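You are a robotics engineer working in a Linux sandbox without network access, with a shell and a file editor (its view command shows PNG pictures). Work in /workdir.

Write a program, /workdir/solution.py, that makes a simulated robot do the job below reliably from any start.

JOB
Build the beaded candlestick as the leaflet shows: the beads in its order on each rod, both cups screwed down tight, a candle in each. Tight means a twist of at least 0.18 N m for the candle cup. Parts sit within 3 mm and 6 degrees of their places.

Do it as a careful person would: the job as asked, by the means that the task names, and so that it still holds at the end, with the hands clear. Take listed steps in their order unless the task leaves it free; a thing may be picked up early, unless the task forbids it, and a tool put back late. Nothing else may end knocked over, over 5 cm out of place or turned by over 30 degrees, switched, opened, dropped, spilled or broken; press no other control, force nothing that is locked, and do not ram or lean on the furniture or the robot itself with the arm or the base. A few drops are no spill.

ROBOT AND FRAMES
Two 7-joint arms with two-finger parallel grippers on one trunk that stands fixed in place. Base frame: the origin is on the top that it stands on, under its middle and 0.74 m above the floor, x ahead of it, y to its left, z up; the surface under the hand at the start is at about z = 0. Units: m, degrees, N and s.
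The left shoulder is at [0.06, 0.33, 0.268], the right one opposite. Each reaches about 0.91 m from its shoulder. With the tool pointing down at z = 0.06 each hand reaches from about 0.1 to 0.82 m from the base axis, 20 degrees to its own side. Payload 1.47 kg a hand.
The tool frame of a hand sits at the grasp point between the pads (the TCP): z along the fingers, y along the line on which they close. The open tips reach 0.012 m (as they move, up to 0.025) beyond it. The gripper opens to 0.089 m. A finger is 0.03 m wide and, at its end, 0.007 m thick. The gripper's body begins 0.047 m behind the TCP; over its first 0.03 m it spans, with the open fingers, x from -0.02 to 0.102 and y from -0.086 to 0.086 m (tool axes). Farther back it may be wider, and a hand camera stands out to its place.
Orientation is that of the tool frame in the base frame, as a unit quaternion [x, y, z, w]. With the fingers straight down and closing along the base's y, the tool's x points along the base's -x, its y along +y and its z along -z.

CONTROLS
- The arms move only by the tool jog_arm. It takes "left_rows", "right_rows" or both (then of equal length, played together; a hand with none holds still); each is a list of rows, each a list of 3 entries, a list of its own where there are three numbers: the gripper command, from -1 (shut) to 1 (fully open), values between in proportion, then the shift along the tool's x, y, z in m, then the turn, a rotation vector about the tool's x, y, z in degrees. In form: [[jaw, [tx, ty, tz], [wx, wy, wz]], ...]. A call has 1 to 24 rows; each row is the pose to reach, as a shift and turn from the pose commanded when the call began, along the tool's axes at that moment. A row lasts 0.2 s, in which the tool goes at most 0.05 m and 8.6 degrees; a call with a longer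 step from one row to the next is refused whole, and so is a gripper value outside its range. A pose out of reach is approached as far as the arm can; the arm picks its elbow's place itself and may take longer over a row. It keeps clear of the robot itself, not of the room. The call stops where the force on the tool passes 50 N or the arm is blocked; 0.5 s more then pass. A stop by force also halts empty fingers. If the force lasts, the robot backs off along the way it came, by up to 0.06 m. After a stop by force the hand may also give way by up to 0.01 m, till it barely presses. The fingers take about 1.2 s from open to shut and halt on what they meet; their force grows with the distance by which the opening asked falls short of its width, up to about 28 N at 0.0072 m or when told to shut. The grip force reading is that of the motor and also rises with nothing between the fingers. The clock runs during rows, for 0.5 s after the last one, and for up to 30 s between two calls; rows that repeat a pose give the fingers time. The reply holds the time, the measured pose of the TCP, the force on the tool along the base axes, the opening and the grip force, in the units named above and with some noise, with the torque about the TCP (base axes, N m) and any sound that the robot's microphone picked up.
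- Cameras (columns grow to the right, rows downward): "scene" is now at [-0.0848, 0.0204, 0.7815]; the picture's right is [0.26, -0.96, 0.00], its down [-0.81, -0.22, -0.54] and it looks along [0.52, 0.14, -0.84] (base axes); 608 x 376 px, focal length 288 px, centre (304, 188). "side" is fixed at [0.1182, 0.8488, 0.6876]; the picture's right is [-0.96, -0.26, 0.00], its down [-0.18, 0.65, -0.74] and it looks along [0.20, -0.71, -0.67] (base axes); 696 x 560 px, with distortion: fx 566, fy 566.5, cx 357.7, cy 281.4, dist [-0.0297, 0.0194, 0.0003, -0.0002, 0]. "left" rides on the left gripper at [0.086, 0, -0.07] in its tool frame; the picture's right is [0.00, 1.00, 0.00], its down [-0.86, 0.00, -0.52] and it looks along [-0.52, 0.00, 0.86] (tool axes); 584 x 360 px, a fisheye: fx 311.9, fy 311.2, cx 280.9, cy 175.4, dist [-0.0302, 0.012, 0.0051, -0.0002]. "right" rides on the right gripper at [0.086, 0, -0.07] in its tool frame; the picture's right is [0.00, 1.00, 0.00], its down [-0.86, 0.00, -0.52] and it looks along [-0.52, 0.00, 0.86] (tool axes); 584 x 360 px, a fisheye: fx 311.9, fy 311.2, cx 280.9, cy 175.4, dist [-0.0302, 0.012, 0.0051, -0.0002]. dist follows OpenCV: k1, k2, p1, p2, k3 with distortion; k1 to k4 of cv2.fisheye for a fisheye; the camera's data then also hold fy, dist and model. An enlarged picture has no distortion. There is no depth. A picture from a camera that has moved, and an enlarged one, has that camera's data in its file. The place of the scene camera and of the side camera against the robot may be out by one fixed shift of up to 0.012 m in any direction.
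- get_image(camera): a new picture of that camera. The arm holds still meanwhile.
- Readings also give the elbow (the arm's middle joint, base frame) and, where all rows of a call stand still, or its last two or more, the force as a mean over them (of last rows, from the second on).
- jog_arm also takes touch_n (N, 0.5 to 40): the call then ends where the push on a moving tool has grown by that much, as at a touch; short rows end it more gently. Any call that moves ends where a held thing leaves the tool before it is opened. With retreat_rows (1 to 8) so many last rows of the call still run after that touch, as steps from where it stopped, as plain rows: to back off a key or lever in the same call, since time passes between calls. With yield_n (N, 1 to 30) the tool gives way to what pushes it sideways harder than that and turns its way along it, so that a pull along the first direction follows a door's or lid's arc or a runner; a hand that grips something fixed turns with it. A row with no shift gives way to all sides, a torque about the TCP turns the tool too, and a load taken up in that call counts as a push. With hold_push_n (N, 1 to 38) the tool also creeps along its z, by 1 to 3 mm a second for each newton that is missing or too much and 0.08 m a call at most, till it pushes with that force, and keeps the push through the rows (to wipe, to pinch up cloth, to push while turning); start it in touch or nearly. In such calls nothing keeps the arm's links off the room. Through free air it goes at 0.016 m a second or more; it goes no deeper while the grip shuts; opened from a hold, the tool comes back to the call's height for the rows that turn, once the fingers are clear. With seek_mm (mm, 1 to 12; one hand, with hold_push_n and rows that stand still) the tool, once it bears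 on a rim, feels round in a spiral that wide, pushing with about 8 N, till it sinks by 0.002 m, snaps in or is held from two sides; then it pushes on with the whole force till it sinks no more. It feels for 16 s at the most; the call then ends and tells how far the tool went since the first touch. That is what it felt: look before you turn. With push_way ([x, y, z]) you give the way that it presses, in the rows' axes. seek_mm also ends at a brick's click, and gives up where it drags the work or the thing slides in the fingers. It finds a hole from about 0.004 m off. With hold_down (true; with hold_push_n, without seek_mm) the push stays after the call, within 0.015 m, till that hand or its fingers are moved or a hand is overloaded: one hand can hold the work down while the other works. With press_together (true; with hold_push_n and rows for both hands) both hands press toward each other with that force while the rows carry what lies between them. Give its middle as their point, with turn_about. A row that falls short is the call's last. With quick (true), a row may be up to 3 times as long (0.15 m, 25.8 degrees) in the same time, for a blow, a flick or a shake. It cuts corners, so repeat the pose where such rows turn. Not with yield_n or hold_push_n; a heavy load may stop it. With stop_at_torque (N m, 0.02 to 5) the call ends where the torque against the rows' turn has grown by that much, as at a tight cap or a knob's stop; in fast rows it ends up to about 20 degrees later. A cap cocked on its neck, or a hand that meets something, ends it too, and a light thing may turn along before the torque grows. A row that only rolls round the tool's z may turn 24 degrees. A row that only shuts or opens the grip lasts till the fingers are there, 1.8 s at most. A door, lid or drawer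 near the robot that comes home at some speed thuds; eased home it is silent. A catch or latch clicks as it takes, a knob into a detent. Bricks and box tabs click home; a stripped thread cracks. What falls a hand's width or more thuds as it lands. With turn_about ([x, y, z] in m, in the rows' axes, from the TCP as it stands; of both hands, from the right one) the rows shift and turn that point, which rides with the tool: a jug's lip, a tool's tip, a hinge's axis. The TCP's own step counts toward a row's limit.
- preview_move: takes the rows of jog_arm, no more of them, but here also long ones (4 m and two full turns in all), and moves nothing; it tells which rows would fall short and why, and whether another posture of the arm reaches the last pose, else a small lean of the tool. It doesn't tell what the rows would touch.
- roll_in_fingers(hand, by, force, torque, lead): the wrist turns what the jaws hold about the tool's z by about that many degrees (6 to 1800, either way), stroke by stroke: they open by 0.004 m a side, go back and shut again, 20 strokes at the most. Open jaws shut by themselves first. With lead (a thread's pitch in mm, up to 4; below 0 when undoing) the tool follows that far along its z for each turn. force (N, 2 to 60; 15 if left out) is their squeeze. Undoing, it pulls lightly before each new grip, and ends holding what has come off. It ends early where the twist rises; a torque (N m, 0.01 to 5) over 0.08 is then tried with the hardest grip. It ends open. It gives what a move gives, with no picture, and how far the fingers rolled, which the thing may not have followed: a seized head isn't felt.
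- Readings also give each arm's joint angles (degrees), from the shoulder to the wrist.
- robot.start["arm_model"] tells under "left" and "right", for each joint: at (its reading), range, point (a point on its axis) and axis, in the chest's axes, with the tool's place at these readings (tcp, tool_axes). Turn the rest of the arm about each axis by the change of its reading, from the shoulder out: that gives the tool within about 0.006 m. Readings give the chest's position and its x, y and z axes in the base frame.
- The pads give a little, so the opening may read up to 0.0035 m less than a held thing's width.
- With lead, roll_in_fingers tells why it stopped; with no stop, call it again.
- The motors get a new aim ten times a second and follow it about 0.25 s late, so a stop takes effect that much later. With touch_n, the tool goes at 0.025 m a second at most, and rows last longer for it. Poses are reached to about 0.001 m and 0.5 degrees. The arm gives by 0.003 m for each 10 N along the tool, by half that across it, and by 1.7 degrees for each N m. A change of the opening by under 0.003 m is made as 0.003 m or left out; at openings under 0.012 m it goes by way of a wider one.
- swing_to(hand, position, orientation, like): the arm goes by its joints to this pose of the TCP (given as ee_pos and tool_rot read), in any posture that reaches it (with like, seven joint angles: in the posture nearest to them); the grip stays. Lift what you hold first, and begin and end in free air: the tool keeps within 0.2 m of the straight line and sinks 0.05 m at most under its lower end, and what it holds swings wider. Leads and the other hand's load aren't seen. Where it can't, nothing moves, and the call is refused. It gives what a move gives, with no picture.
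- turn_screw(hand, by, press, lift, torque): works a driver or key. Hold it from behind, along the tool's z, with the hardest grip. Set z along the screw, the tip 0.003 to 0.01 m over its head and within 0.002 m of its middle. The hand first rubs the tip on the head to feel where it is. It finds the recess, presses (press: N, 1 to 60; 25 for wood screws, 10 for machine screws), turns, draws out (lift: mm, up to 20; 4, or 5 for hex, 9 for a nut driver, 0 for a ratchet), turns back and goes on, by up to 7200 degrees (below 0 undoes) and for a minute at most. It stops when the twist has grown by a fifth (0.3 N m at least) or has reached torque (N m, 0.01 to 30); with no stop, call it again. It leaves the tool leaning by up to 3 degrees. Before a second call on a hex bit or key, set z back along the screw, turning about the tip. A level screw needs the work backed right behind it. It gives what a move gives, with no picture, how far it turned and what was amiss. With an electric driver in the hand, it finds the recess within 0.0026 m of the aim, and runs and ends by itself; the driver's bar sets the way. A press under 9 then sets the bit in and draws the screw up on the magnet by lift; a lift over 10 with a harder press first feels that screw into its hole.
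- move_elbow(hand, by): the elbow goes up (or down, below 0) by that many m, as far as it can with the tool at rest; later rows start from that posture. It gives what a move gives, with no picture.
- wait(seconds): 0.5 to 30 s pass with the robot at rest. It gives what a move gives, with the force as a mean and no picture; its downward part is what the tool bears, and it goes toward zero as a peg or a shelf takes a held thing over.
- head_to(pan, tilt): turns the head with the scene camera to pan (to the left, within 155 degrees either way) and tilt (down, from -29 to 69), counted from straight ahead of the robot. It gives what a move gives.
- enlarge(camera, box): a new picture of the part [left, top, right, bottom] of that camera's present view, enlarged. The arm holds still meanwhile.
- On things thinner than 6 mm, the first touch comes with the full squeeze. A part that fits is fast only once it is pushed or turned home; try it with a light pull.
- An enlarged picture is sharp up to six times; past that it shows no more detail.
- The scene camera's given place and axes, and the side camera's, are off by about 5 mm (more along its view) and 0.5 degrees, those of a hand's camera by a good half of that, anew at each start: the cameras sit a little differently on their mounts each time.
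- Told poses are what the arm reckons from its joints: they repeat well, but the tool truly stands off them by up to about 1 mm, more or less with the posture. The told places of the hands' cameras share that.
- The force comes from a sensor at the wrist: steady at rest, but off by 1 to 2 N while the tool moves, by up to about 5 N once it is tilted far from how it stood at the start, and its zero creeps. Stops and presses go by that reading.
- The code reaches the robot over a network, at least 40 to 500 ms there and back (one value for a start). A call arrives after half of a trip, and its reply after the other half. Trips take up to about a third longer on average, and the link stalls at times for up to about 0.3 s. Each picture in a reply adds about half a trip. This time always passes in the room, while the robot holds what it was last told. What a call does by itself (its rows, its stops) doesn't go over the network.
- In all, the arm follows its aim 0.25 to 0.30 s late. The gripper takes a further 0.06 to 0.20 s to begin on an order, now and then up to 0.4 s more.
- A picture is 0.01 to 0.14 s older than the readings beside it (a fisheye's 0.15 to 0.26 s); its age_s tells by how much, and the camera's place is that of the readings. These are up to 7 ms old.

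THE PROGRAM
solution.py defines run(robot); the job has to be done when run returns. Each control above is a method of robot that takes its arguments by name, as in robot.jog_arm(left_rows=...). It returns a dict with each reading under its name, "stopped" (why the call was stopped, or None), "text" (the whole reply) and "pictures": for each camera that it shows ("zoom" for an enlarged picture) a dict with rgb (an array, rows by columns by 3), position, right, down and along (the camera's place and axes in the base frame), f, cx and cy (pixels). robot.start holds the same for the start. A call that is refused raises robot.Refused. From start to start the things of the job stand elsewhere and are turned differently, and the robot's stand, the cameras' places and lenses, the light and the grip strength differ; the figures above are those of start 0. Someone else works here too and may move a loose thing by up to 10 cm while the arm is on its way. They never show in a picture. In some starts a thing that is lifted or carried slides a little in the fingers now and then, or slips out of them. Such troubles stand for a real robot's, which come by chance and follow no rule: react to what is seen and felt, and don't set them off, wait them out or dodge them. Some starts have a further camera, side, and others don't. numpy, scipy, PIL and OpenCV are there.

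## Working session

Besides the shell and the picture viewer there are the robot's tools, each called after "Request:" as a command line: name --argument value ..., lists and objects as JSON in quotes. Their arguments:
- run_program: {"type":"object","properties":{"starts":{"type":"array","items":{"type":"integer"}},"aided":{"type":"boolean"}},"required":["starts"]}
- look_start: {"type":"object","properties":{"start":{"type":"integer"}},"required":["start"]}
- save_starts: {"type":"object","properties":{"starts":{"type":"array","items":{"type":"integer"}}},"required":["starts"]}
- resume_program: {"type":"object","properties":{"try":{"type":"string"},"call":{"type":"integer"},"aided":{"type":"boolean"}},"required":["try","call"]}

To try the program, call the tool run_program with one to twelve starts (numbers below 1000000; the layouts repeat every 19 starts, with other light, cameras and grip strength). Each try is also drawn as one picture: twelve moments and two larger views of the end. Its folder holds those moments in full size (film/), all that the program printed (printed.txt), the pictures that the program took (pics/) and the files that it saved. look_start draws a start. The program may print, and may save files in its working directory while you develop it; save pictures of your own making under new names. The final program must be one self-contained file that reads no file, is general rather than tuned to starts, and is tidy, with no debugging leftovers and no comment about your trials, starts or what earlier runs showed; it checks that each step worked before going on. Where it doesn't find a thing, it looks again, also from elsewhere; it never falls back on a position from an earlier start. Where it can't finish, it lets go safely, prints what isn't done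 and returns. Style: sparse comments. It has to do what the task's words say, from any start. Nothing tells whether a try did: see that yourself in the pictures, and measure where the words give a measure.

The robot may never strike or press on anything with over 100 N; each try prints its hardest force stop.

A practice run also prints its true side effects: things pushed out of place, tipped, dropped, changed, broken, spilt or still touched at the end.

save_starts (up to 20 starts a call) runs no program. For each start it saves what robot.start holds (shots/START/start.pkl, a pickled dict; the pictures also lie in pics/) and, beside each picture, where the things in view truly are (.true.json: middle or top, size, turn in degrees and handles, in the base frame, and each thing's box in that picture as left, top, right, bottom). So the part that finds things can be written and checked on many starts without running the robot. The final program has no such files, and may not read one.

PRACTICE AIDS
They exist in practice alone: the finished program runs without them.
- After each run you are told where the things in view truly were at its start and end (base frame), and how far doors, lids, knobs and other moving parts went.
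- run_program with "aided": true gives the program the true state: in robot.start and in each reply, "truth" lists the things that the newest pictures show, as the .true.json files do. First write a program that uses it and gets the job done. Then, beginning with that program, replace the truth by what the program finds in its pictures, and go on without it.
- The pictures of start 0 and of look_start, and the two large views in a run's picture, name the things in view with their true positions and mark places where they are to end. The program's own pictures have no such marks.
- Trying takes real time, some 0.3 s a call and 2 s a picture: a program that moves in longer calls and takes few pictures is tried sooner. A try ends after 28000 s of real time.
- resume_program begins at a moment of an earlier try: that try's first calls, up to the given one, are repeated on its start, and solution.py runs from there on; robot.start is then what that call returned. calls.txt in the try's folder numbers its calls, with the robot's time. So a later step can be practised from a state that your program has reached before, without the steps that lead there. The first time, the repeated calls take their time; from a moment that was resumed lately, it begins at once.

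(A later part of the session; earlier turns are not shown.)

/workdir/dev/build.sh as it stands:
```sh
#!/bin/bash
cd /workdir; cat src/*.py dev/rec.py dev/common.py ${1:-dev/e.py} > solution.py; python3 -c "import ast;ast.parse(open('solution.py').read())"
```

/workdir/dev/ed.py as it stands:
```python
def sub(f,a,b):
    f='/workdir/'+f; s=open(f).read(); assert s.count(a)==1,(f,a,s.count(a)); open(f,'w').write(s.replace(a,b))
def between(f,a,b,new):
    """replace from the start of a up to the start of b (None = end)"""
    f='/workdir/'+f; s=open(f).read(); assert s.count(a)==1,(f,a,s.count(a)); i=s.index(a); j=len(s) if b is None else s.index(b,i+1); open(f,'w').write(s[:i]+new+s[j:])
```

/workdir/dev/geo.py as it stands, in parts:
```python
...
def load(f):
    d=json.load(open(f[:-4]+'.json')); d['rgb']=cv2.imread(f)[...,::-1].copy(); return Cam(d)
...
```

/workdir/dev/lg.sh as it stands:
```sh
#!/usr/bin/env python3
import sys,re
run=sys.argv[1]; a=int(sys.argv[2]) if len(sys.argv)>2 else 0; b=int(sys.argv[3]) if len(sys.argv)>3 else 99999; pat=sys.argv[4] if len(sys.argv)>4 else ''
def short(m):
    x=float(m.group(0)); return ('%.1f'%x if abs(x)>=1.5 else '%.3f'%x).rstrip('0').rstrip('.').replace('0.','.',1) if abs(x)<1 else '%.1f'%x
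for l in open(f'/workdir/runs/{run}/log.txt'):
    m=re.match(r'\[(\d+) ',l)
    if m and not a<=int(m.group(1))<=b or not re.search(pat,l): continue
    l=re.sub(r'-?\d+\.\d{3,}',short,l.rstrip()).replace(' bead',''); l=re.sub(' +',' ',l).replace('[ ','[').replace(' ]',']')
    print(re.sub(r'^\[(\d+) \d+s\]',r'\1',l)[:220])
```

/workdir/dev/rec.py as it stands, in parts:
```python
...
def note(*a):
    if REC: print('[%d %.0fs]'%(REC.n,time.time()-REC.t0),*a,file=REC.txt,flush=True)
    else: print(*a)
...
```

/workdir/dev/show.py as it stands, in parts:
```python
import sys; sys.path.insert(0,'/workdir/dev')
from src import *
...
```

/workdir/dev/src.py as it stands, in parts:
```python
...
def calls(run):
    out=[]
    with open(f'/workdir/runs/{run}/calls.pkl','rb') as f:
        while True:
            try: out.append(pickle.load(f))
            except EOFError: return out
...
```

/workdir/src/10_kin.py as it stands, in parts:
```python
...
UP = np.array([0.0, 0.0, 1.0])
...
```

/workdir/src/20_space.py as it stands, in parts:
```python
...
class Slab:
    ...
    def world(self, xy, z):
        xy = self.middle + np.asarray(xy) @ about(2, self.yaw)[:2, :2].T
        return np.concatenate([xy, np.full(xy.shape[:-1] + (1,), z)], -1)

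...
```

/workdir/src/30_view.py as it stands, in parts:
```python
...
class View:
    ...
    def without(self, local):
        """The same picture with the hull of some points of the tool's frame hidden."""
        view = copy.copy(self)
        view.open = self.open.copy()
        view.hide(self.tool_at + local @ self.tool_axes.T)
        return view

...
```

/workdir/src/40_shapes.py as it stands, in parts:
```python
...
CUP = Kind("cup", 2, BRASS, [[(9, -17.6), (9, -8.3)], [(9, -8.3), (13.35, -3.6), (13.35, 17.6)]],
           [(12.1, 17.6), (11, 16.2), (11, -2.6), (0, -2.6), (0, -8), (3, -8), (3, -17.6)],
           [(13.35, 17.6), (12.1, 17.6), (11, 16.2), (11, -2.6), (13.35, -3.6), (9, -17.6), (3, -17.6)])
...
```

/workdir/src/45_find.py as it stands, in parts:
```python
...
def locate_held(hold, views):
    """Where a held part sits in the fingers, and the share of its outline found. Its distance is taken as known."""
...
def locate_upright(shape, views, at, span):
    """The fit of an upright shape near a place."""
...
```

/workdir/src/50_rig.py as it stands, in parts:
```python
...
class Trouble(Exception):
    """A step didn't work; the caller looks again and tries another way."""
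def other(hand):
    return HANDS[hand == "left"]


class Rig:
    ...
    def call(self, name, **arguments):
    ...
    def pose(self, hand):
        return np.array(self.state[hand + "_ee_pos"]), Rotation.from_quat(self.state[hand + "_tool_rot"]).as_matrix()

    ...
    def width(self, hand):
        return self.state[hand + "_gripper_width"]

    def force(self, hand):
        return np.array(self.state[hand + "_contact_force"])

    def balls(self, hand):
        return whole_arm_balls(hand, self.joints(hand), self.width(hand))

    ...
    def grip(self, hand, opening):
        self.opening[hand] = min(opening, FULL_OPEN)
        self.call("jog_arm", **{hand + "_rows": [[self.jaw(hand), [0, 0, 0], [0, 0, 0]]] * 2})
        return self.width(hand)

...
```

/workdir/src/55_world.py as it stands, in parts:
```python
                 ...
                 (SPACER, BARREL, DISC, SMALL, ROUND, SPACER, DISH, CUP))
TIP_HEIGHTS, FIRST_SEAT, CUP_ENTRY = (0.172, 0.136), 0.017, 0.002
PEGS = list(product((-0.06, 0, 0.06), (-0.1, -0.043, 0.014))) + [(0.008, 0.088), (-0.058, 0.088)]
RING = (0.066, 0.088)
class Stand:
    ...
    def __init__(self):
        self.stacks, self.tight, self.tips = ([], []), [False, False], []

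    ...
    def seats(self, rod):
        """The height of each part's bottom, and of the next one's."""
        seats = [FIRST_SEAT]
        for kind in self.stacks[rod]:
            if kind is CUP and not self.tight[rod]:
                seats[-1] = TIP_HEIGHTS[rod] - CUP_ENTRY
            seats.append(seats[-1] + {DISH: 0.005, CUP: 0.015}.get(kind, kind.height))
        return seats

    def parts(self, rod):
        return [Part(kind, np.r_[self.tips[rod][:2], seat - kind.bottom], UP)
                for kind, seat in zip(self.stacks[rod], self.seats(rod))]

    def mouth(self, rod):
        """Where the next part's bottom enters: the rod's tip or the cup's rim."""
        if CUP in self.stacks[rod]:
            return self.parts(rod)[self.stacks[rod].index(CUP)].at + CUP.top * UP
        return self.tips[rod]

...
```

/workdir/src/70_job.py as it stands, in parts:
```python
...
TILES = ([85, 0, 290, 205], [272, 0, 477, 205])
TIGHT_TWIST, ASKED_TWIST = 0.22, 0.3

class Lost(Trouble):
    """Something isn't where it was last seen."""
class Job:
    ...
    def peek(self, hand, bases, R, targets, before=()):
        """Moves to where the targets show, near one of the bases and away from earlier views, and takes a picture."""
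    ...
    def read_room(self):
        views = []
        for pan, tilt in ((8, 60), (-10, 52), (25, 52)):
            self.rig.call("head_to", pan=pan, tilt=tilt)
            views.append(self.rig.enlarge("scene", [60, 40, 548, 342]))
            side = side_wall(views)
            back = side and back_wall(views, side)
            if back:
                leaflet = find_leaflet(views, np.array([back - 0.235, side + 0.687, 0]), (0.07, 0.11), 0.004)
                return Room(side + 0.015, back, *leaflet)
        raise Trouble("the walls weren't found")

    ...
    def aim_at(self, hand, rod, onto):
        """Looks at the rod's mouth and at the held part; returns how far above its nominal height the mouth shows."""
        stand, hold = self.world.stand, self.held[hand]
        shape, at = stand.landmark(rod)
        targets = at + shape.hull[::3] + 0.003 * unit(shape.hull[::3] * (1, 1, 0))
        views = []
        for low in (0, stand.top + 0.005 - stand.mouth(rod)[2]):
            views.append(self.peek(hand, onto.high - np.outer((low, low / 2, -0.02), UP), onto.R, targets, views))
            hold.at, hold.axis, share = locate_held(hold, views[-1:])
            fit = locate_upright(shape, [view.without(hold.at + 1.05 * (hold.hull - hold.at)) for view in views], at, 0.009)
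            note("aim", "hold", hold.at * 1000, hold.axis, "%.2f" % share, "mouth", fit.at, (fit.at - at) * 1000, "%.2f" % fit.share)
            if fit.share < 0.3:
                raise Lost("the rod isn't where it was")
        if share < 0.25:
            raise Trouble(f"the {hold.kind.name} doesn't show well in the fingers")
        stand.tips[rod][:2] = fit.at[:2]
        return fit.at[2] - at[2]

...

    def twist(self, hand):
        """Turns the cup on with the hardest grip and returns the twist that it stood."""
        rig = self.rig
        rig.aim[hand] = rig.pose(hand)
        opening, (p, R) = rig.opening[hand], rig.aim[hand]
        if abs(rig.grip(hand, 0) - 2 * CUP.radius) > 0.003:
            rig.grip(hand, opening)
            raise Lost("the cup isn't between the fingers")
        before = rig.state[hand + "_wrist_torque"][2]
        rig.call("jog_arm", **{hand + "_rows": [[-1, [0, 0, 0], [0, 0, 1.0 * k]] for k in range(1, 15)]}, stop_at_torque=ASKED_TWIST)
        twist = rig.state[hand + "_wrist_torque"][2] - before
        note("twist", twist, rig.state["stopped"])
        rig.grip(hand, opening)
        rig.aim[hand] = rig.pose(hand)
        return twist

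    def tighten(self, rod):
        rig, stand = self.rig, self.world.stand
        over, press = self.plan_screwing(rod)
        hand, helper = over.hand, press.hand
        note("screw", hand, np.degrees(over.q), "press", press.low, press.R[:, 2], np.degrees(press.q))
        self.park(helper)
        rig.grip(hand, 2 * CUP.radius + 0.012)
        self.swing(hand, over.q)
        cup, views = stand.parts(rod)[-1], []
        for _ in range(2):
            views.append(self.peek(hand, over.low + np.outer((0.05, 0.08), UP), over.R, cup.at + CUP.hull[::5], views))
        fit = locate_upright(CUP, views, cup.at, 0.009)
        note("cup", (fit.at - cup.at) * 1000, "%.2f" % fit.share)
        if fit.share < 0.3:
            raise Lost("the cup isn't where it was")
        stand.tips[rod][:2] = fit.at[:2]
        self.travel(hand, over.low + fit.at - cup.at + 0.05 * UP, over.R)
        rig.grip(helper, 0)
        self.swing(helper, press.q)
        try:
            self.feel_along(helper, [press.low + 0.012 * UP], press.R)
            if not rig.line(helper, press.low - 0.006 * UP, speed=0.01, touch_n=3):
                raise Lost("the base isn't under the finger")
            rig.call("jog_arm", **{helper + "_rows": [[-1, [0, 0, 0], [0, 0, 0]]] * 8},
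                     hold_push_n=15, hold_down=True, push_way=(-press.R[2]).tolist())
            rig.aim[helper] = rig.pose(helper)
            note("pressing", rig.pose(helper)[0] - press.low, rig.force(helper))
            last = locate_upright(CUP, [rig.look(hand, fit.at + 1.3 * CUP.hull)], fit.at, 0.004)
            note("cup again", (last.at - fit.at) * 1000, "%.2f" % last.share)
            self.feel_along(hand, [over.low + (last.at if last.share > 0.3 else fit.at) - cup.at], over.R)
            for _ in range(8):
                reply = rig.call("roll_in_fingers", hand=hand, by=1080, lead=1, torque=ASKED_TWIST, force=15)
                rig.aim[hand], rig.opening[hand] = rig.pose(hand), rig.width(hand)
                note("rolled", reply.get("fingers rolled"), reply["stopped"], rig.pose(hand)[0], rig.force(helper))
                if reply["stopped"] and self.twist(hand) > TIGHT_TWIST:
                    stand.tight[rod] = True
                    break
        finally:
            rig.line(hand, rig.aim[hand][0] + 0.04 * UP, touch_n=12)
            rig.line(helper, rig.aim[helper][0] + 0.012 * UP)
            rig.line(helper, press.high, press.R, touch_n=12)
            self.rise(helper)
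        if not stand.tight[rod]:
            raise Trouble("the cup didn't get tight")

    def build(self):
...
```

```bash
cd /workdir && cat > /tmp/p1.py <<'EOF'
import sys; sys.path.insert(0,'/workdir/dev')
from ed import *
between('src/70_job.py','    def twist(self, hand):','    def tighten(self, rod):','''    def twist(self, hand):
        """Turns the cup on with the hardest grip, in small steps, and returns the greatest twist that it stood."""
        rig = self.rig
        opening = rig.opening[hand]
        if abs(rig.grip(hand, 0) - 2 * CUP.radius) > 0.003:
            rig.grip(hand, opening)
            raise Lost("the cup isn't between the fingers")
        before, twists = rig.twist(hand), [0.0]
        while len(twists) < 18 and twists[-1] < ASKED_TWIST:
            rig.call("jog_arm", **{hand + "_rows": [[-1, [0, 0, 0], [0, 0, 0.7]]] * 2})
            twists.append(rig.twist(hand) - before)
        note("twist", np.round(twists, 2))
        rig.grip(hand, opening)
        rig.aim[hand] = rig.pose(hand)
        return max(twists)

    def screw(self, hand, rod):
        """Rolls the cup down its thread till it is tight."""
        rig, stand = self.rig, self.world.stand
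        for _ in range(8):
            reply = rig.call("roll_in_fingers", hand=hand, by=1080, lead=1, torque=ASKED_TWIST, force=15)
            rig.aim[hand], rig.opening[hand] = rig.pose(hand), rig.width(hand)
            stand.turned[rod] += abs(reply.get("fingers rolled", 0))
            note("rolled", reply.get("fingers rolled"), stand.turned[rod], reply["stopped"], rig.pose(hand)[0], rig.force(other(hand)))
            if reply["stopped"] and self.twist(hand) > TIGHT_TWIST:
                stand.tight[rod] = True
                return
            if stand.turned[rod] > 2 * THREAD_DEGREES:
                break
        raise Trouble("the cup didn't get tight")

    def find_cup(self, views, rod):
        """The fit of the cup on a rod, however far down its thread it is."""
        at = self.world.stand.parts(rod)[-1].at
        return max((locate_upright(CUP, views, at + lift * UP, 0.009) for lift in (0, -0.0025, 0.0025)), key=lambda fit: fit.share)

''')
sub('src/70_job.py','''        fit = locate_upright(CUP, views, cup.at, 0.009)
''','''        fit = self.find_cup(views, rod)
''')
between('src/70_job.py','''            for _ in range(8):
                reply = rig.call("roll_in''','        finally:','''            self.screw(hand, rod)
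''')
sub('src/70_job.py','''        if not stand.tight[rod]:
            raise Trouble("the cup didn't get tight")
''','')
sub('src/70_job.py','TIGHT_TWIST, ASKED_TWIST = 0.22, 0.3','TIGHT_TWIST, ASKED_TWIST = 0.22, 0.3')
sub('src/50_rig.py','''    def balls(self, hand):''','''    def twist(self, hand):
        return self.state[hand + "_wrist_torque"][2]

    def balls(self, hand):''')
sub('src/55_world.py','''TIP_HEIGHTS, FIRST_SEAT, CUP_ENTRY = (0.172, 0.136), 0.017, 0.002
''','''TIP_HEIGHTS, FIRST_SEAT, CUP_ENTRY, THREAD_DEGREES = (0.172, 0.136), 0.017, 0.002, 2100
''')
sub('src/55_world.py','''self.stacks, self.tight, self.tips = ([], []), [False, False], []''','''self.stacks, self.tips = ([], []), []
        self.turned, self.tight = [0, 0], [False, False]''')
sub('src/55_world.py','''                seats[-1] = TIP_HEIGHTS[rod] - CUP_ENTRY
''','''                seats[-1] = np.interp(self.turned[rod], (0, THREAD_DEGREES), (TIP_HEIGHTS[rod] - CUP_ENTRY, seats[-1]))
''')
between('src/70_job.py','''        views = []
        for low in (0, stand.top + 0.005''','''        if share < 0.25:''','''        tried, views = [], []
        for low in (0, stand.top + 0.005 - stand.mouth(rod)[2]):
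            for _ in range(2):
                tried.append(self.peek(hand, onto.high - np.outer((low, low / 2, -0.02), UP), onto.R, targets, tried))
                hold.at, hold.axis, share = locate_held(hold, tried[-1:])
                view = tried[-1].without(hold.at + 1.05 * (hold.hull - hold.at))
                fit = locate_upright(shape, views + [view], at, 0.009)
                note("aim", "hold", hold.at * 1000, hold.axis, "%.2f" % share, "mouth", fit.at, (fit.at - at) * 1000, "%.2f" % fit.share)
                if fit.share > 0.3:
                    views.append(view)
                    break
            else:
                raise Lost("the rod isn't where it was")
''')
EOF
python3 /tmp/p1.py && dev/build.sh && (timeout 550 python3 dev/t5.py 0 1 2 3 4 5 6 7 8 9 2>&1 | tail -30)
```

```text
    | roun 0.51 0.46 0.40 | smal 0.42 0.41 | barr 0.57 0.54 | spac 0.56? 0.55 0.53 0.42 | disc 0.59 0.56 0.55 | dish 0.71? 0.65 | cup 0.61? 0.61? | cand 0.85? 0.76
   missed []
3 walls -0.534 -0.530 0.708 [0.475 0.119 0.   ] [0.466 0.116 0.   ] 0
  23s 20 tall [0.3877 0.1221 0.172 ] yaw -35 145.0
    | roun 0.49 0.48 0.47 | smal 0.50 0.43 | barr 0.50 0.45 | spac 0.47 0.36? 0.36(48) 0.29? | disc 0.65 0.54 0.40 | dish 0.62 0.35? | cup 0.59? 0.49? | cand 0.56 0.54?
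   missed [('spacer bead', [0.224, -0.187, 0.006])]
4 walls -0.552 -0.530 0.690 [0.473 0.145 0.   ] [0.446 0.154 0.   ] -4
  17s 20 tall [0.1948 0.0657 0.172 ] yaw -118 62.0
    | roun 0.66 0.54 0.49 | smal 0.52 0.45 | barr 0.61 0.59 | spac 0.61 0.57 0.49? 0.46 | disc 0.75 0.72 0.60 | dish 0.80 0.69? | cup 0.65? 0.44? | cand 0.78? 0.76
   missed []
5 walls -0.520 -0.528 0.600 [0.387 0.109 0.   ] [0.378 0.103 0.   ] 0
  15s 20 tall [0.2914 0.0638 0.172 ] yaw -19 161.0
    | roun 0.57 0.51 0.50 | smal 0.51 0.42 | barr 0.62 0.53 | spac 0.56? 0.51 0.40 0.39(31) | disc 0.70 0.57 0.55 | dish 0.77 0.66? | cup 0.64? 0.57? | cand 0.81? 0.63
   missed []
6 walls -0.480 -0.480 0.648 [0.423 0.165 0.   ] [0.42  0.165 0.   ] -2
  17s 20 tall [0.2509 0.1984 0.172 ] yaw 46 -134.0
    | roun 0.58 0.50 0.49 | smal 0.54 0.39 | barr 0.64 0.56 | spac 0.53 0.51? 0.49 0.40 | disc 0.79 0.61 0.57 | dish 0.74? 0.69 | cup 0.65? 0.55? | cand 0.85? 0.55
   missed []
7 walls -0.488 -0.484 0.612 [0.395 0.161 0.   ] [0.374 0.161 0.   ] 0
  16s 20 tall [0.2862 0.1523 0.172 ] yaw -15 165.0
    | roun 0.62 0.57 0.52 | smal 0.47 0.46 | barr 0.52 0.48 | spac 0.58 0.46 0.43 0.40? | disc 0.65 0.65 0.30 | dish 0.69 0.56? | cup 0.67? 0.60? | cand 0.71 0.69?
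   missed []
8 walls -0.488 -0.480 0.738 [0.521 0.221 0.   ] [0.524 0.224 0.   ] -4
  14s 20 tall [0.4439 0.1603 0.172 ] yaw 7 -173.0
    | roun 0.55 0.55 0.49 | smal 0.62 0.47 | barr 0.65 0.62 | spac 0.70 0.63 0.56? 0.55 | disc 0.77 0.72 0.66 | dish 0.82 0.63? | cup 0.71? 0.68? | cand 0.68 0.68?
   missed []
9 walls -0.528 -0.528 0.662 [0.437 0.125 0.   ] [0.422 0.116 0.   ] 2
  19s 20 tall [0.2818 0.1584 0.172 ] yaw 76 -104.0
    | roun 0.64 0.43 0.37(81) | smal 0.47 0.46 | barr 0.50 0.50 | spac 0.58 0.53 0.52 0.40? | disc 0.58 0.56 0.51 | dish 0.79 0.42? | cup 0.62? 0.48? | cand 0.84 0.76?
   missed []
```

```bash
cd /workdir && python3 - <<'EOF'
import pickle
f=open('runs/020_start0/calls.pkl','rb')
while True:
    try: n,k,r=pickle.load(f)
    except EOFError: break
    if n=='roll_in_fingers': print({a:b for a,b in r.items() if 'roll' in a}); print(r['text'][:900]); break
EOF
```

```text
{'fingers rolled': 20.0}
t: 501.2
left_ee_pos: [0.2618, 0.1078, 0.0429]
left_tool_rot: [0.851, -0.356, 0.356, 0.15]
left_contact_force: [-1.2, 0.5, 15.6]
left_mean force: [-1.25, 0.46, 15.62]
left_still pressing with: 15
left_wrist_torque: [-0.15, -0.05, -0.01]
left_gripper_width: 0.0
left_finger_force: 21.8
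left_joint angles: [102.3, -43.5, -90.3, 176.3, -160.2, 35.5, 111.8]
left_elbow: [0.1542, 0.5159, 0.4801]
right_ee_pos: [0.3953, 0.0709, 0.1719]
right_tool_rot: [0.991, -0.131, 0.002, 0.004]
right_contact_force: [0.0, -0.1, -0.1]
right_mean force: [0.06, -0.28, -0.06]
right_wrist_torque: [0.0, 0.0, 0.01]
right_gripper_width: 0.0408
right_finger_force: 0.1
right_joint angles: [36.5, 13.6, 14.8, 109.9, -4.6, 57.2, 68.6]
right_elbow: [0.1471, -0.2488, 0.5408]
chest position: [0.0001, 0.0001, 0.2681]
chest axes: [[1.0, 0.0, 0.0001], [0.0, 1.0, 0.0001], [-0.0001, -0.0001, 1.0]]
head pan, tilt: [15.2, 57.5]
finger
```

Request:
run_program --starts '[0,1,2,3,4,5]' --aided true

```text
start 0: the program ran to its end; ended at 1739 s after 607 calls; force stops 0; side effects: none; picture: runs/021_start0/film.png
truly, at the start (base frame, m): candlestick base middle [0.345, 0.081, 0.086], turned -11.0 degrees; spacer bead middle [0.335, 0.394, 0.015], turned -90.0 degrees; round bead middle [0.31, -0.084, 0.021], turned 176.0 degrees; disc bead middle [0.282, 0.374, 0.006], turned -123.0 degrees; barrel bead middle [0.308, -0.03, 0.023], turned -108.0 degrees; disc bead middle [0.47, 0.341, 0.015], turned 117.0 degrees; round bead middle [0.438, -0.062, 0.021], turned 83.0 degrees; small bead middle [0.455, 0.28, 0.019], turned -90.0 degrees; spacer bead middle [0.418, -0.193, 0.015], turned -84.0 degrees; drip dish middle [0.324, 0.508, 0.014], turned -54.0 degrees; beeswax candle middle [0.471, 0.442, 0.047], turned -79.0 degrees; spacer bead middle [0.324, 0.32, 0.015], turned 2.0 degrees; barrel bead middle [0.367, -0.11, 0.023], turned 93.0 degrees; disc bead middle [0.437, 0.396, 0.015], turned 20.0 degrees; small bead middle [0.352, 0.218, 0.01], turned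 21.0 degrees; round bead middle [0.428, 0.182, 0.012], turned 80.0 degrees
truly, at the end (base frame, m): candlestick base middle [0.346, 0.085, 0.086], turned -11.0 degrees; spacer bead middle [0.297, 0.093, 0.023], turned -132.0 degrees; round bead middle [0.394, 0.075, 0.1], turned -153.0 degrees; disc bead middle [0.296, 0.095, 0.099], turned -139.0 degrees; barrel bead middle [0.296, 0.095, 0.079], turned -113.0 degrees; disc bead middle [0.297, 0.094, 0.059], turned 67.0 degrees; round bead middle [0.296, 0.094, 0.117], turned 141.0 degrees; small bead middle [0.296, 0.094, 0.138], turned -140.0 degrees; spacer bead middle [0.395, 0.076, 0.023], turned -56.0 degrees; drip dish middle [0.394, 0.076, 0.129], turned -79.0 degrees; beeswax candle middle [0.394, 0.076, 0.18], turned -139.0 degrees; spacer bead middle [0.296, 0.094, 0.154], turned -27.0 degrees; barrel bead middle [0.395, 0.076, 0.043], turned 95.0 degrees; disc bead middle [0.395, 0.076, 0.063], turned 23.0 degrees; small bead middle [0.395, 0.076, 0.078], turned -14.0 degrees; round bead middle [0.296, 0.095, 0.041], turned 42.0 degrees
tall rod: done
short rod: done
calls 607 t 1738.5 real 1561

start 1: the program ran to its end; ended at 2180 s after 854 calls; force stops 0; side effects: none; picture: runs/021_start1/film.png
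truly, at the start (base frame, m): candlestick base middle [0.222, 0.148, 0.086], turned 121.0 degrees; spacer bead middle [0.312, 0.569, 0.009], turned 31.0 degrees; round bead middle [0.205, 0.004, 0.021], turned 123.0 degrees; disc bead middle [0.387, 0.464, 0.015], turned 115.0 degrees; barrel bead middle [0.18, -0.099, 0.011], turned -100.0 degrees; disc bead middle [0.283, 0.424, 0.015], turned 57.0 degrees; round bead middle [0.441, -0.087, 0.012], turned 167.0 degrees; small bead middle [0.357, 0.614, 0.011], turned -172.0 degrees; spacer bead middle [0.336, -0.022, 0.015], turned 140.0 degrees; drip dish middle [0.237, 0.566, 0.011], turned -74.0 degrees; beeswax candle middle [0.205, 0.437, 0.047], turned 4.0 degrees; spacer bead middle [0.344, 0.454, 0.015], turned -114.0 degrees; barrel bead middle [0.295, -0.057, 0.023], turned -90.0 degrees; disc bead middle [0.192, 0.312, 0.011], turned 157.0 degrees; small bead middle [0.334, 0.241, 0.01], turned -79.0 degrees; round bead middle [0.271, 0.282, 0.012], turned 87.0 degrees
truly, at the end (base frame, m): candlestick base middle [0.226, 0.161, 0.086], turned 118.0 degrees; spacer bead middle [0.249, 0.117, 0.023], turned 169.0 degrees; round bead middle [0.249, 0.117, 0.041], turned 140.0 degrees; disc bead middle [0.202, 0.205, 0.063], turned -152.0 degrees; barrel bead middle [0.249, 0.117, 0.079], turned -37.0 degrees; disc bead middle [0.249, 0.117, 0.059], turned -12.0 degrees; round bead middle [0.202, 0.205, 0.1], turned -143.0 degrees; small bead middle [0.203, 0.206, 0.078], turned -79.0 degrees; spacer bead middle [0.202, 0.206, 0.023], turned 127.0 degrees; drip dish middle [0.249, 0.117, 0.165], turned -120.0 degrees; beeswax candle middle [0.202, 0.205, 0.18], turned 31.0 degrees; spacer bead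 middle [0.202, 0.205, 0.118], turned 167.0 degrees; barrel bead middle [0.203, 0.206, 0.043], turned -139.0 degrees; disc bead middle [0.249, 0.117, 0.099], turned -151.0 degrees; small bead middle [0.249, 0.117, 0.138], turned -98.0 degrees; round bead middle [0.249, 0.117, 0.117], turned 43.0 degrees
tall rod: done
short rod: done
calls 854 t 2180.0 real 1797

start 2: the program ran to its end; ended at 2152 s after 845 calls; force stops 0; side effects: none; picture: runs/021_start2/film.png
truly, at the start (base frame, m): candlestick base middle [0.222, 0.17, 0.086], turned 172.0 degrees; spacer bead middle [0.247, 0.462, 0.015], turned -17.0 degrees; round bead middle [0.235, 0.02, 0.021], turned 176.0 degrees; disc bead middle [0.312, 0.53, 0.015], turned -149.0 degrees; barrel bead middle [0.225, -0.083, 0.023], turned 12.0 degrees; disc bead middle [0.351, 0.371, 0.015], turned 167.0 degrees; round bead middle [0.372, -0.137, 0.021], turned 43.0 degrees; small bead middle [0.355, 0.482, 0.019], turned 8.0 degrees; spacer bead middle [0.321, -0.228, 0.015], turned -155.0 degrees; drip dish middle [0.224, 0.541, 0.014], turned -57.0 degrees; beeswax candle middle [0.202, 0.415, 0.047], turned -85.0 degrees; spacer bead middle [0.371, 0.302, 0.015], turned 96.0 degrees; barrel bead middle [0.224, -0.029, 0.023], turned 53.0 degrees; disc bead middle [0.296, 0.443, 0.015], turned -126.0 degrees; small bead middle [0.316, 0.268, 0.01], turned -40.0 degrees; round bead middle [0.295, 0.33, 0.021], turned -90.0 degrees
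truly, at the end (base frame, m): candlestick base middle [0.227, 0.177, 0.086], turned 171.0 degrees; spacer bead middle [0.276, 0.169, 0.023], turned -77.0 degrees; round bead middle [0.178, 0.185, 0.1], turned -158.0 degrees; disc bead middle [0.177, 0.185, 0.063], turned -132.0 degrees; barrel bead middle [0.277, 0.17, 0.079], turned -9.0 degrees; disc bead middle [0.276, 0.17, 0.099], turned 129.0 degrees; round bead middle [0.276, 0.169, 0.117], turned 147.0 degrees; small bead middle [0.276, 0.17, 0.138], turned -51.0 degrees; spacer bead middle [0.178, 0.185, 0.023], turned -78.0 degrees; drip dish middle [0.277, 0.17, 0.165], turned -143.0 degrees; beeswax candle middle [0.177, 0.185, 0.18], turned -77.0 degrees; spacer bead middle [0.276, 0.17, 0.154], turned 64.0 degrees; barrel bead middle [0.178, 0.185, 0.043], turned -100.0 degrees; disc bead middle [0.276, 0.17, 0.059], turned 155.0 degrees; small bead middle [0.178, 0.186, 0.078], turned -72.0 degrees; round bead middle [0.277, 0.17, 0.041], turned -129.0 degrees
tall rod: done
short rod: done
calls 845 t 2151.5 real 1769

start 3: the program ran to its end; ended at 2088 s after 849 calls; force stops 0; side effects: none; picture: runs/021_start3/film.png
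truly, at the start (base frame, m): candlestick base middle [0.347, 0.151, 0.086], turned 145.0 degrees; spacer bead middle [0.449, 0.464, 0.01], turned -80.0 degrees; round bead middle [0.213, -0.029, 0.012], turned 125.0 degrees; disc bead middle [0.405, 0.394, 0.015], turned -90.0 degrees; barrel bead middle [0.287, -0.122, 0.023], turned 124.0 degrees; disc bead middle [0.293, 0.298, 0.015], turned -54.0 degrees; round bead middle [0.426, -0.11, 0.021], turned -139.0 degrees; small bead middle [0.423, 0.352, 0.019], turned -141.0 degrees; spacer bead middle [0.224, -0.187, 0.006], turned 23.0 degrees; drip dish middle [0.287, 0.468, 0.014], turned -90.0 degrees; beeswax candle middle [0.411, 0.468, 0.047], turned -90.0 degrees; spacer bead middle [0.296, 0.35, 0.015], turned 29.0 degrees; barrel bead middle [0.375, -0.125, 0.023], turned 168.0 degrees; disc bead middle [0.335, 0.382, 0.015], turned -177.0 degrees; small bead middle [0.213, 0.278, 0.01], turned -127.0 degrees; round bead middle [0.375, 0.284, 0.021], turned -69.0 degrees
truly, at the end (base frame, m): candlestick base middle [0.348, 0.153, 0.086], turned 145.0 degrees; spacer bead middle [0.389, 0.124, 0.023], turned -159.0 degrees; round bead middle [0.388, 0.124, 0.041], turned 33.0 degrees; disc bead middle [0.388, 0.124, 0.059], turned -146.0 degrees; barrel bead middle [0.388, 0.124, 0.079], turned 140.0 degrees; disc bead middle [0.388, 0.124, 0.099], turned -86.0 degrees; round bead middle [0.388, 0.124, 0.117], turned -122.0 degrees; small bead middle [0.306, 0.181, 0.078], turned -171.0 degrees; spacer bead middle [0.306, 0.181, 0.118], turned 49.0 degrees; drip dish middle [0.306, 0.181, 0.129], turned -133.0 degrees; beeswax candle middle [0.388, 0.124, 0.216], turned -136.0 degrees; spacer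 bead middle [0.388, 0.124, 0.154], turned 9.0 degrees; barrel bead middle [0.306, 0.181, 0.043], turned -169.0 degrees; disc bead middle [0.306, 0.181, 0.063], turned 140.0 degrees; small bead middle [0.388, 0.124, 0.138], turned -27.0 degrees; round bead middle [0.306, 0.181, 0.1], turned -81.0 degrees
tall rod: done
short rod: done
calls 849 t 2088.1 real 1624

start 4: the program ran to its end; ended at 2919 s after 1182 calls; force stops 0; side effects: none; picture: runs/021_start4/film.png
truly, at the start (base frame, m): candlestick base middle [0.217, 0.111, 0.086], turned 62.0 degrees; spacer bead middle [0.288, 0.352, 0.015], turned 168.0 degrees; round bead middle [0.25, -0.106, 0.021], turned -68.0 degrees; disc bead middle [0.191, 0.253, 0.01], turned 124.0 degrees; barrel bead middle [0.232, -0.159, 0.023], turned -94.0 degrees; disc bead middle [0.194, 0.327, 0.012], turned -115.0 degrees; round bead middle [0.363, -0.143, 0.021], turned 8.0 degrees; small bead middle [0.322, 0.472, 0.019], turned -40.0 degrees; spacer bead middle [0.368, -0.197, 0.015], turned -66.0 degrees; drip dish middle [0.208, 0.475, 0.014], turned 147.0 degrees; beeswax candle middle [0.162, 0.443, 0.01], turned -94.0 degrees; spacer bead middle [0.358, 0.264, 0.015], turned -111.0 degrees; barrel bead middle [0.254, -0.059, 0.023], turned 178.0 degrees; disc bead middle [0.341, 0.332, 0.015], turned -82.0 degrees; small bead middle [0.235, 0.28, 0.019], turned -90.0 degrees; round bead middle [0.29, 0.191, 0.013], turned 177.0 degrees
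truly, at the end (base frame, m): candlestick base middle [0.215, 0.112, 0.086], turned 62.0 degrees; spacer bead middle [0.191, 0.068, 0.023], turned 110.0 degrees; round bead middle [0.239, 0.156, 0.1], turned -17.0 degrees; disc bead middle [0.191, 0.068, 0.059], turned 133.0 degrees; barrel bead middle [0.191, 0.068, 0.079], turned -175.0 degrees; disc bead middle [0.191, 0.068, 0.099], turned -154.0 degrees; round bead middle [0.191, 0.068, 0.041], turned 70.0 degrees; small bead middle [0.238, 0.155, 0.078], turned -116.0 degrees; spacer bead middle [0.239, 0.155, 0.023], turned -54.0 degrees; drip dish middle [0.191, 0.067, 0.165], turned 84.0 degrees; beeswax candle middle [0.162, 0.443, 0.01], turned -94.0 degrees; spacer bead middle [0.239, 0.156, 0.118], turned -159.0 degrees; barrel bead middle [0.239, 0.155, 0.043], turned -146.0 degrees; disc bead middle [0.24, 0.156, 0.063], turned -78.0 degrees; small bead middle [0.192, 0.067, 0.138], turned -108.0 degrees; round bead middle [0.191, 0.067, 0.117], turned 103.0 degrees
Stopped: no candle can be gripped
tall rod: not done: candle
short rod: done
calls 1182 t 2918.5 real 2107

start 5: the program ran to its end; ended at 2233 s after 1121 calls; force stops 0; side effects: none; picture: runs/021_start5/film.png
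truly, at the start (base frame, m): candlestick base middle [0.245, 0.08, 0.086], turned 161.0 degrees; spacer bead middle [0.141, 0.278, 0.01], turned 73.0 degrees; round bead middle [0.161, -0.087, 0.021], turned -46.0 degrees; disc bead middle [0.243, 0.354, 0.015], turned -64.0 degrees; barrel bead middle [0.145, -0.136, 0.023], turned -38.0 degrees; disc bead middle [0.298, 0.517, 0.011], turned 93.0 degrees; round bead middle [0.254, -0.268, 0.021], turned -67.0 degrees; small bead middle [0.293, 0.389, 0.019], turned 106.0 degrees; spacer bead middle [0.332, 0.001, 0.006], turned -70.0 degrees; drip dish middle [0.187, 0.468, 0.014], turned -90.0 degrees; beeswax candle middle [0.192, 0.302, 0.047], turned -26.0 degrees; spacer bead middle [0.139, 0.403, 0.01], turned -76.0 degrees; barrel bead middle [0.147, -0.026, 0.023], turned 93.0 degrees; disc bead middle [0.322, 0.346, 0.015], turned -28.0 degrees; small bead middle [0.164, 0.221, 0.01], turned 8.0 degrees; round bead middle [0.232, 0.229, 0.012], turned 167.0 degrees
truly, at the end (base frame, m): candlestick base middle [0.243, 0.08, 0.086], turned 161.0 degrees; spacer bead middle [0.141, 0.278, 0.01], turned 73.0 degrees; round bead middle [0.29, 0.064, 0.041], turned 34.0 degrees; disc bead middle [0.29, 0.064, 0.099], turned -75.0 degrees; barrel bead middle [0.29, 0.064, 0.079], turned -31.0 degrees; disc bead middle [0.195, 0.097, 0.063], turned 42.0 degrees; round bead middle [0.195, 0.096, 0.1], turned -127.0 degrees; small bead middle [0.195, 0.096, 0.078], turned 73.0 degrees; spacer bead middle [0.196, 0.096, 0.023], turned -59.0 degrees; drip dish middle [0.195, 0.096, 0.129], turned -138.0 degrees; beeswax candle middle [0.3, 0.18, 0.038], turned 4.0 degrees; spacer bead middle [0.195,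 0.096, 0.118], turned -136.0 degrees; barrel bead middle [0.196, 0.096, 0.043], turned 40.0 degrees; disc bead middle [0.29, 0.064, 0.059], turned -53.0 degrees; small bead middle [0.29, 0.064, 0.138], turned -145.0 degrees; round bead middle [0.289, 0.064, 0.117], turned 96.0 degrees
Stopped: a candle was moved to get at it
tall rod: not done: spacer bead, dish, cup, candle
short rod: not done: cup, candle
calls 1121 t 2233.3 real 1201
```

View /workdir/runs/021_start1/film.png

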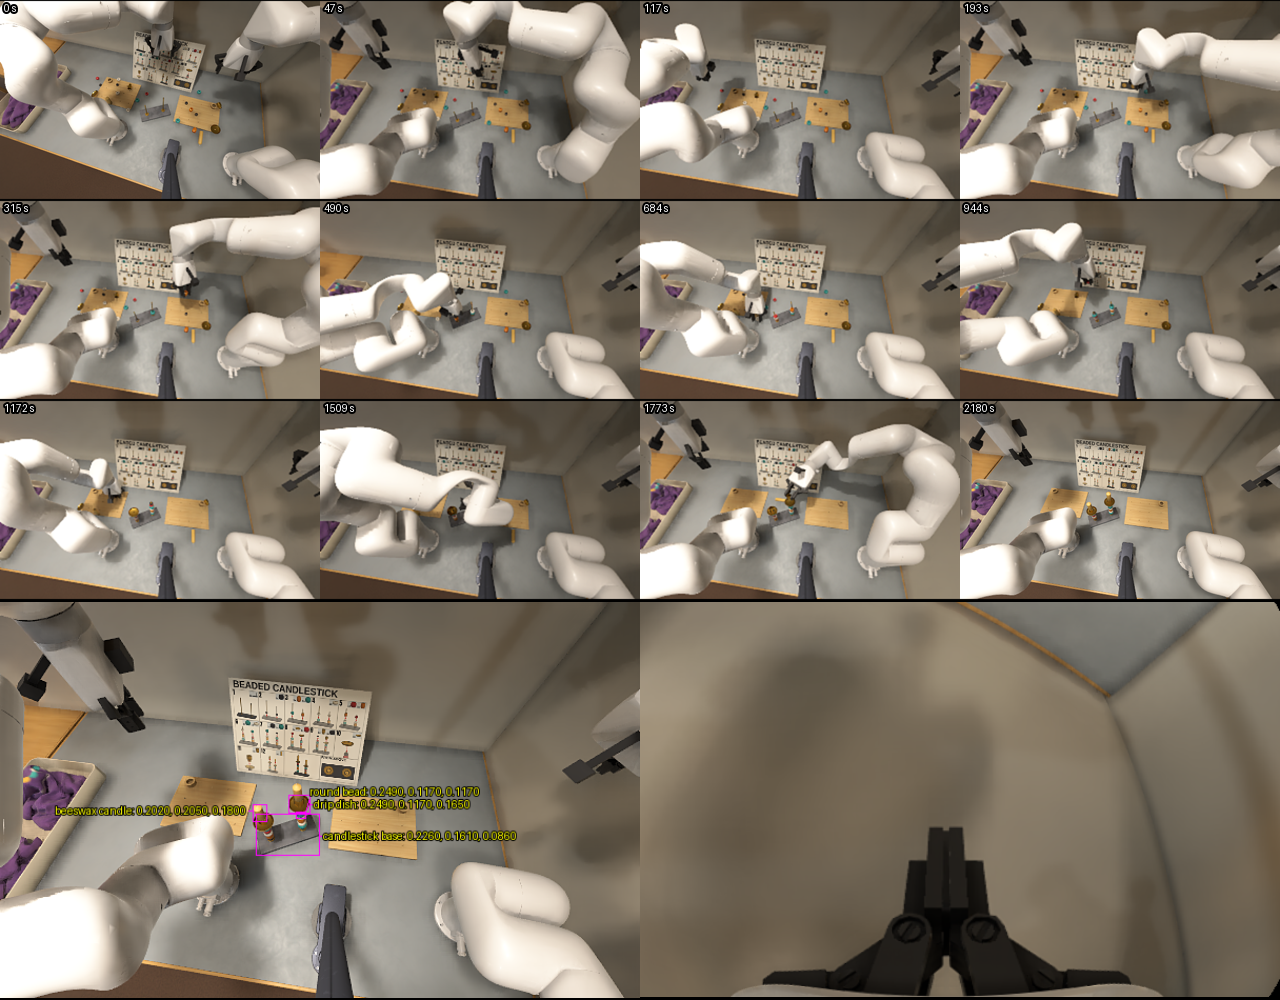

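```bash
cd /workdir; for s in 0 1 2 3; do echo == $s; dev/lg.sh 021_start$s 0 9999 'TROUBLE|twist \[|rolled|REFUSED|False$|left the|crack'; done
```

```text
== 0
458 rolled 1060.0 1060.0 None [.395 .076 .174] [-2.7 2.1 15.2]
459 rolled 900.0 1960.0 None [.394 .076 .172] [-2.6 1.9 15.3]
460 rolled 231.0 2191.0 the twist at the wrist rose to the torque asked for [.395 .076 .172] [-2.4 1.7 15.2]
465 twist [0. 0.16 0.29 0.25 0.34]
538 rolled 1080.0 1080.0 None [.295 .094 .209] [-2.3 2.4 13.9]
539 rolled 890.0 1970.0 None [.296 .094 .208] [-2.3 2. 13.7]
540 rolled 206.0 2176.0 the twist at the wrist rose to the torque asked for [.296 .094 .208] [-1.9 1.9 13.5]
543 twist [0. 0.27 0.32]
561 REFUSED swing_to it found no way there; nothing moved
561 TROUBLE swing_to was refused: it found no way there; nothing moved
== 1
211 TROUBLE the disc didn't go on
235 TROUBLE no clear line for the hand
452 REFUSED swing_to it found no way there; nothing moved
556 rolled 1080.0 1080.0 None [.198 .198 .172] [-1.2 0. 14.]
557 rolled 960.0 2040.0 None [.199 .202 .171] [-1.4 2. 15.5]
558 rolled 291.0 2331.0 the twist at the wrist rose to the torque asked for [.202 .202 .172] [-1.3 0.5 16.]
561 twist [0. 0.16 0.37]
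606 TROUBLE the cup lies otherwise than it seemed
607 grasp cup left at [.148 -.138 .012] [-.999 -.014 .032] cost 0.71 z [.142 .002 -.99] False
626 TROUBLE a candle was moved to get at it
675 TROUBLE the fingers didn't get round the cup
759 rolled 1080.0 1080.0 None [.249 .116 .209] [-0.7 -0.9 15.]
760 rolled 930.0 2010.0 None [.249 .116 .207] [-0.6 0.8 14.7]
761 rolled 133.0 2143.0 the twist at the wrist rose to the torque asked for [.249 .117 .207] [-0.5 0.8 14.6]
767 twist [0. 0.27 0.24 0.19 0.23 0.33]
802 TROUBLE the swing went astray: None
830 TROUBLE the candle didn't go on
== 2
62 TROUBLE the fingers didn't get round the spacer
390 TROUBLE the small didn't go on
407 TROUBLE the small didn't go on
424 TROUBLE the small didn't go on
513 TROUBLE the fingers didn't get round the spacer
579 rolled 1080.0 1080.0 None [.175 .181 .173] [-1.9 -1.1 14.5]
580 rolled 960.0 2040.0 None [.176 .183 .172] [-0.6 1.1 15.]
581 rolled 132.0 2172.0 the twist at the wrist rose to the torque asked for [.176 .184 .172] [-0.8 1.2 14.9]
584 twist [0. 0.22 0.38]
602 stopped jog_arm stopped in row 1 (left hand): the held thing left the tool; the commanded pose is now the measu
602 TEXT stopped in row 1 (left hand): the held thing left the tool; the commanded pose is now the measured one
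602 TROUBLE the left hand caught on something
685 TROUBLE the cup can't be lowered as it is held
686 TROUBLE the cup can't go on as it is held
770 rolled 1080.0 1080.0 None [.276 .169 .208] [-0.5 -0.1 14.9]
771 rolled 950.0 2030.0 None [.276 .169 .206] [-0.3 2.4 14.]
772 rolled 132.0 2162.0 the twist at the wrist rose to the torque asked for [.276 .17 .206] [-0.3 2.1 14.1]
783 twist [0. 0.2 0.27 0.2 0.21 0.29 0.23 0.17 0.24 0.26 0.47]
== 3
312 TROUBLE the round didn't go on
375 TROUBLE the spacer didn't go on
392 TROUBLE the spacer didn't go on
409 TROUBLE the spacer didn't go on
487 TROUBLE the small didn't go on
532 TROUBLE the dish didn't go on
549 TROUBLE the dish didn't go on
627 rolled 1080.0 1080.0 None [.305 .18 .172] [-1.3 -2.3 15.3]
628 rolled 930.0 2010.0 None [.306 .18 .169] [-0.8 -0.5 14.4]
629 rolled 182.0 2192.0 the twist at the wrist rose to the torque asked for [.306 .181 .168] [-0.3 -0.7 14.5]
632 twist [0. 0.21 0.3]
684 TROUBLE the cup can't go on as it is held
769 rolled 1060.0 1060.0 None [.388 .124 .208] [-1.2 -3.5 14.]
770 rolled 900.0 1960.0 None [.389 .125 .206] [-0.4 -1.9 14.8]
771 rolled 206.0 2166.0 the twist at the wrist rose to the torque asked for [.388 .125 .206] [-0.3 -1.6 14.7]
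777 twist [0. 0.19 0.23 0.27 0.26 0.3]
800 TROUBLE no clear line for the hand
832 REFUSED swing_to it found no way there; nothing moved
832 TROUBLE swing_to was refused: it found no way there; nothing moved
```

```bash
cd /workdir && echo S2; dev/lg.sh 021_start2 362 440 'grasp|seen|aim|enter|held|TROUB|lower|confirm|down'; dev/lg.sh 021_start2 586 612
```

```text
S2
364 confirm [.427 .863 -.659] 0.51 0.70
364 grasp small left at [.355 .483 .018] [0. 0. 1.] cost 0.85 z [0. 0. -1.] True
370 seen small [.356 .482 .019] [0. 0. 1.] d [.703 -.234 .591] edges 0.77 colour 0.90
372 down [.183 -.367 -.15] [-0.6 0.4 -0.8] hold [0. 0. .016] [0. 0. -1.]
377 held across 0.9 along 0.6 turn 0 0.73 vs 0.73
377 aim hold [.951 .006 16.0] [-.008 .004 -1.] 0.73 mouth [.274 .164 .172] [.425 -.131 -.034] 0.67
379 held across 0.9 along 1.2 turn 0 0.71 vs 0.71
379 aim hold [.943 -.018 16.0] [-.003 .004 -1.] 0.71 mouth [.274 .164 .171] [1.2 .237 -1.3] 0.66
382 enter True [.294 .228 -.37] [-0.6 0.3 0.2]
385 enter True [.594 -.472 -.17] [-0.7 0.1 0.4]
388 enter True [.094 -.573 -.57] [-0.6 0. 0.]
390 TROUBLE the small didn't go on
394 held across 0.8 along 0.5 turn 1 0.73 vs 0.73
394 aim hold [.918 .023 16.0] [-.018 .003 -1] 0.73 mouth [.274 .164 .172] [-.72 -.211 .044] 0.60
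396 held across 0.9 along 1.1 turn 1 0.67 vs 0.67
396 aim hold [.938 -.019 16.0] [-.017 .003 -1] 0.67 mouth [.274 .164 .171] [-.293 -.009 -.706] 0.66
399 enter True [.264 -.144 .817] [-0.6 -0.1 0.3]
402 enter True [-.036 .517 .622] [-0.5 0.1 0.6]
405 enter True [.613 .367 1.2] [0. 0. -0.3]
407 TROUBLE the small didn't go on
411 held across 0.6 along 0.3 turn 2 0.70 vs 0.70
411 aim hold [.784 .048 15.9] [-.018 .038 -.999] 0.70 mouth [.274 .164 .172] [-.277 .112 -.279] 0.62
413 held across 0.6 along 0.8 turn 2 0.68 vs 0.68
413 aim hold [.768 .057 15.8] [-.017 .035 -.999] 0.68 mouth [.274 .164 .172] [-.479 .029 -.172] 0.68
416 enter True [-.063 .099 2.0] [-0.3 -0.2 -0.1]
419 enter True [-.164 -0.46 1.6] [-0.8 -0.2 0.5]
422 enter True [.487 -.611 1.9] [0.1 -0.3 0.]
424 TROUBLE the small didn't go on
589 grasp dish left at [.224 .541 .014] [0. 0. 1.] cost 1.21 z [-.168 .045 -.985] True
598 seen dish [.225 .541 .013] [0. 0. 1.] d [.807 -.345 -.587] edges 0.76 colour 0.95
600 down [-.25 -.256 -.471] [-0.1 -0.1 -0.1] hold [-.009 0. .019] [.174 0. -.985]
601 grip .054 [0.1 0.1 0.4]
602 stopped jog_arm stopped in row 1 (left hand): the held thing left the tool; the commanded pose is now the measu
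602 TEXT stopped in row 1 (left hand): the held thing left the tool; the commanded pose is now the measured one
602 TROUBLE the left hand caught on something
```

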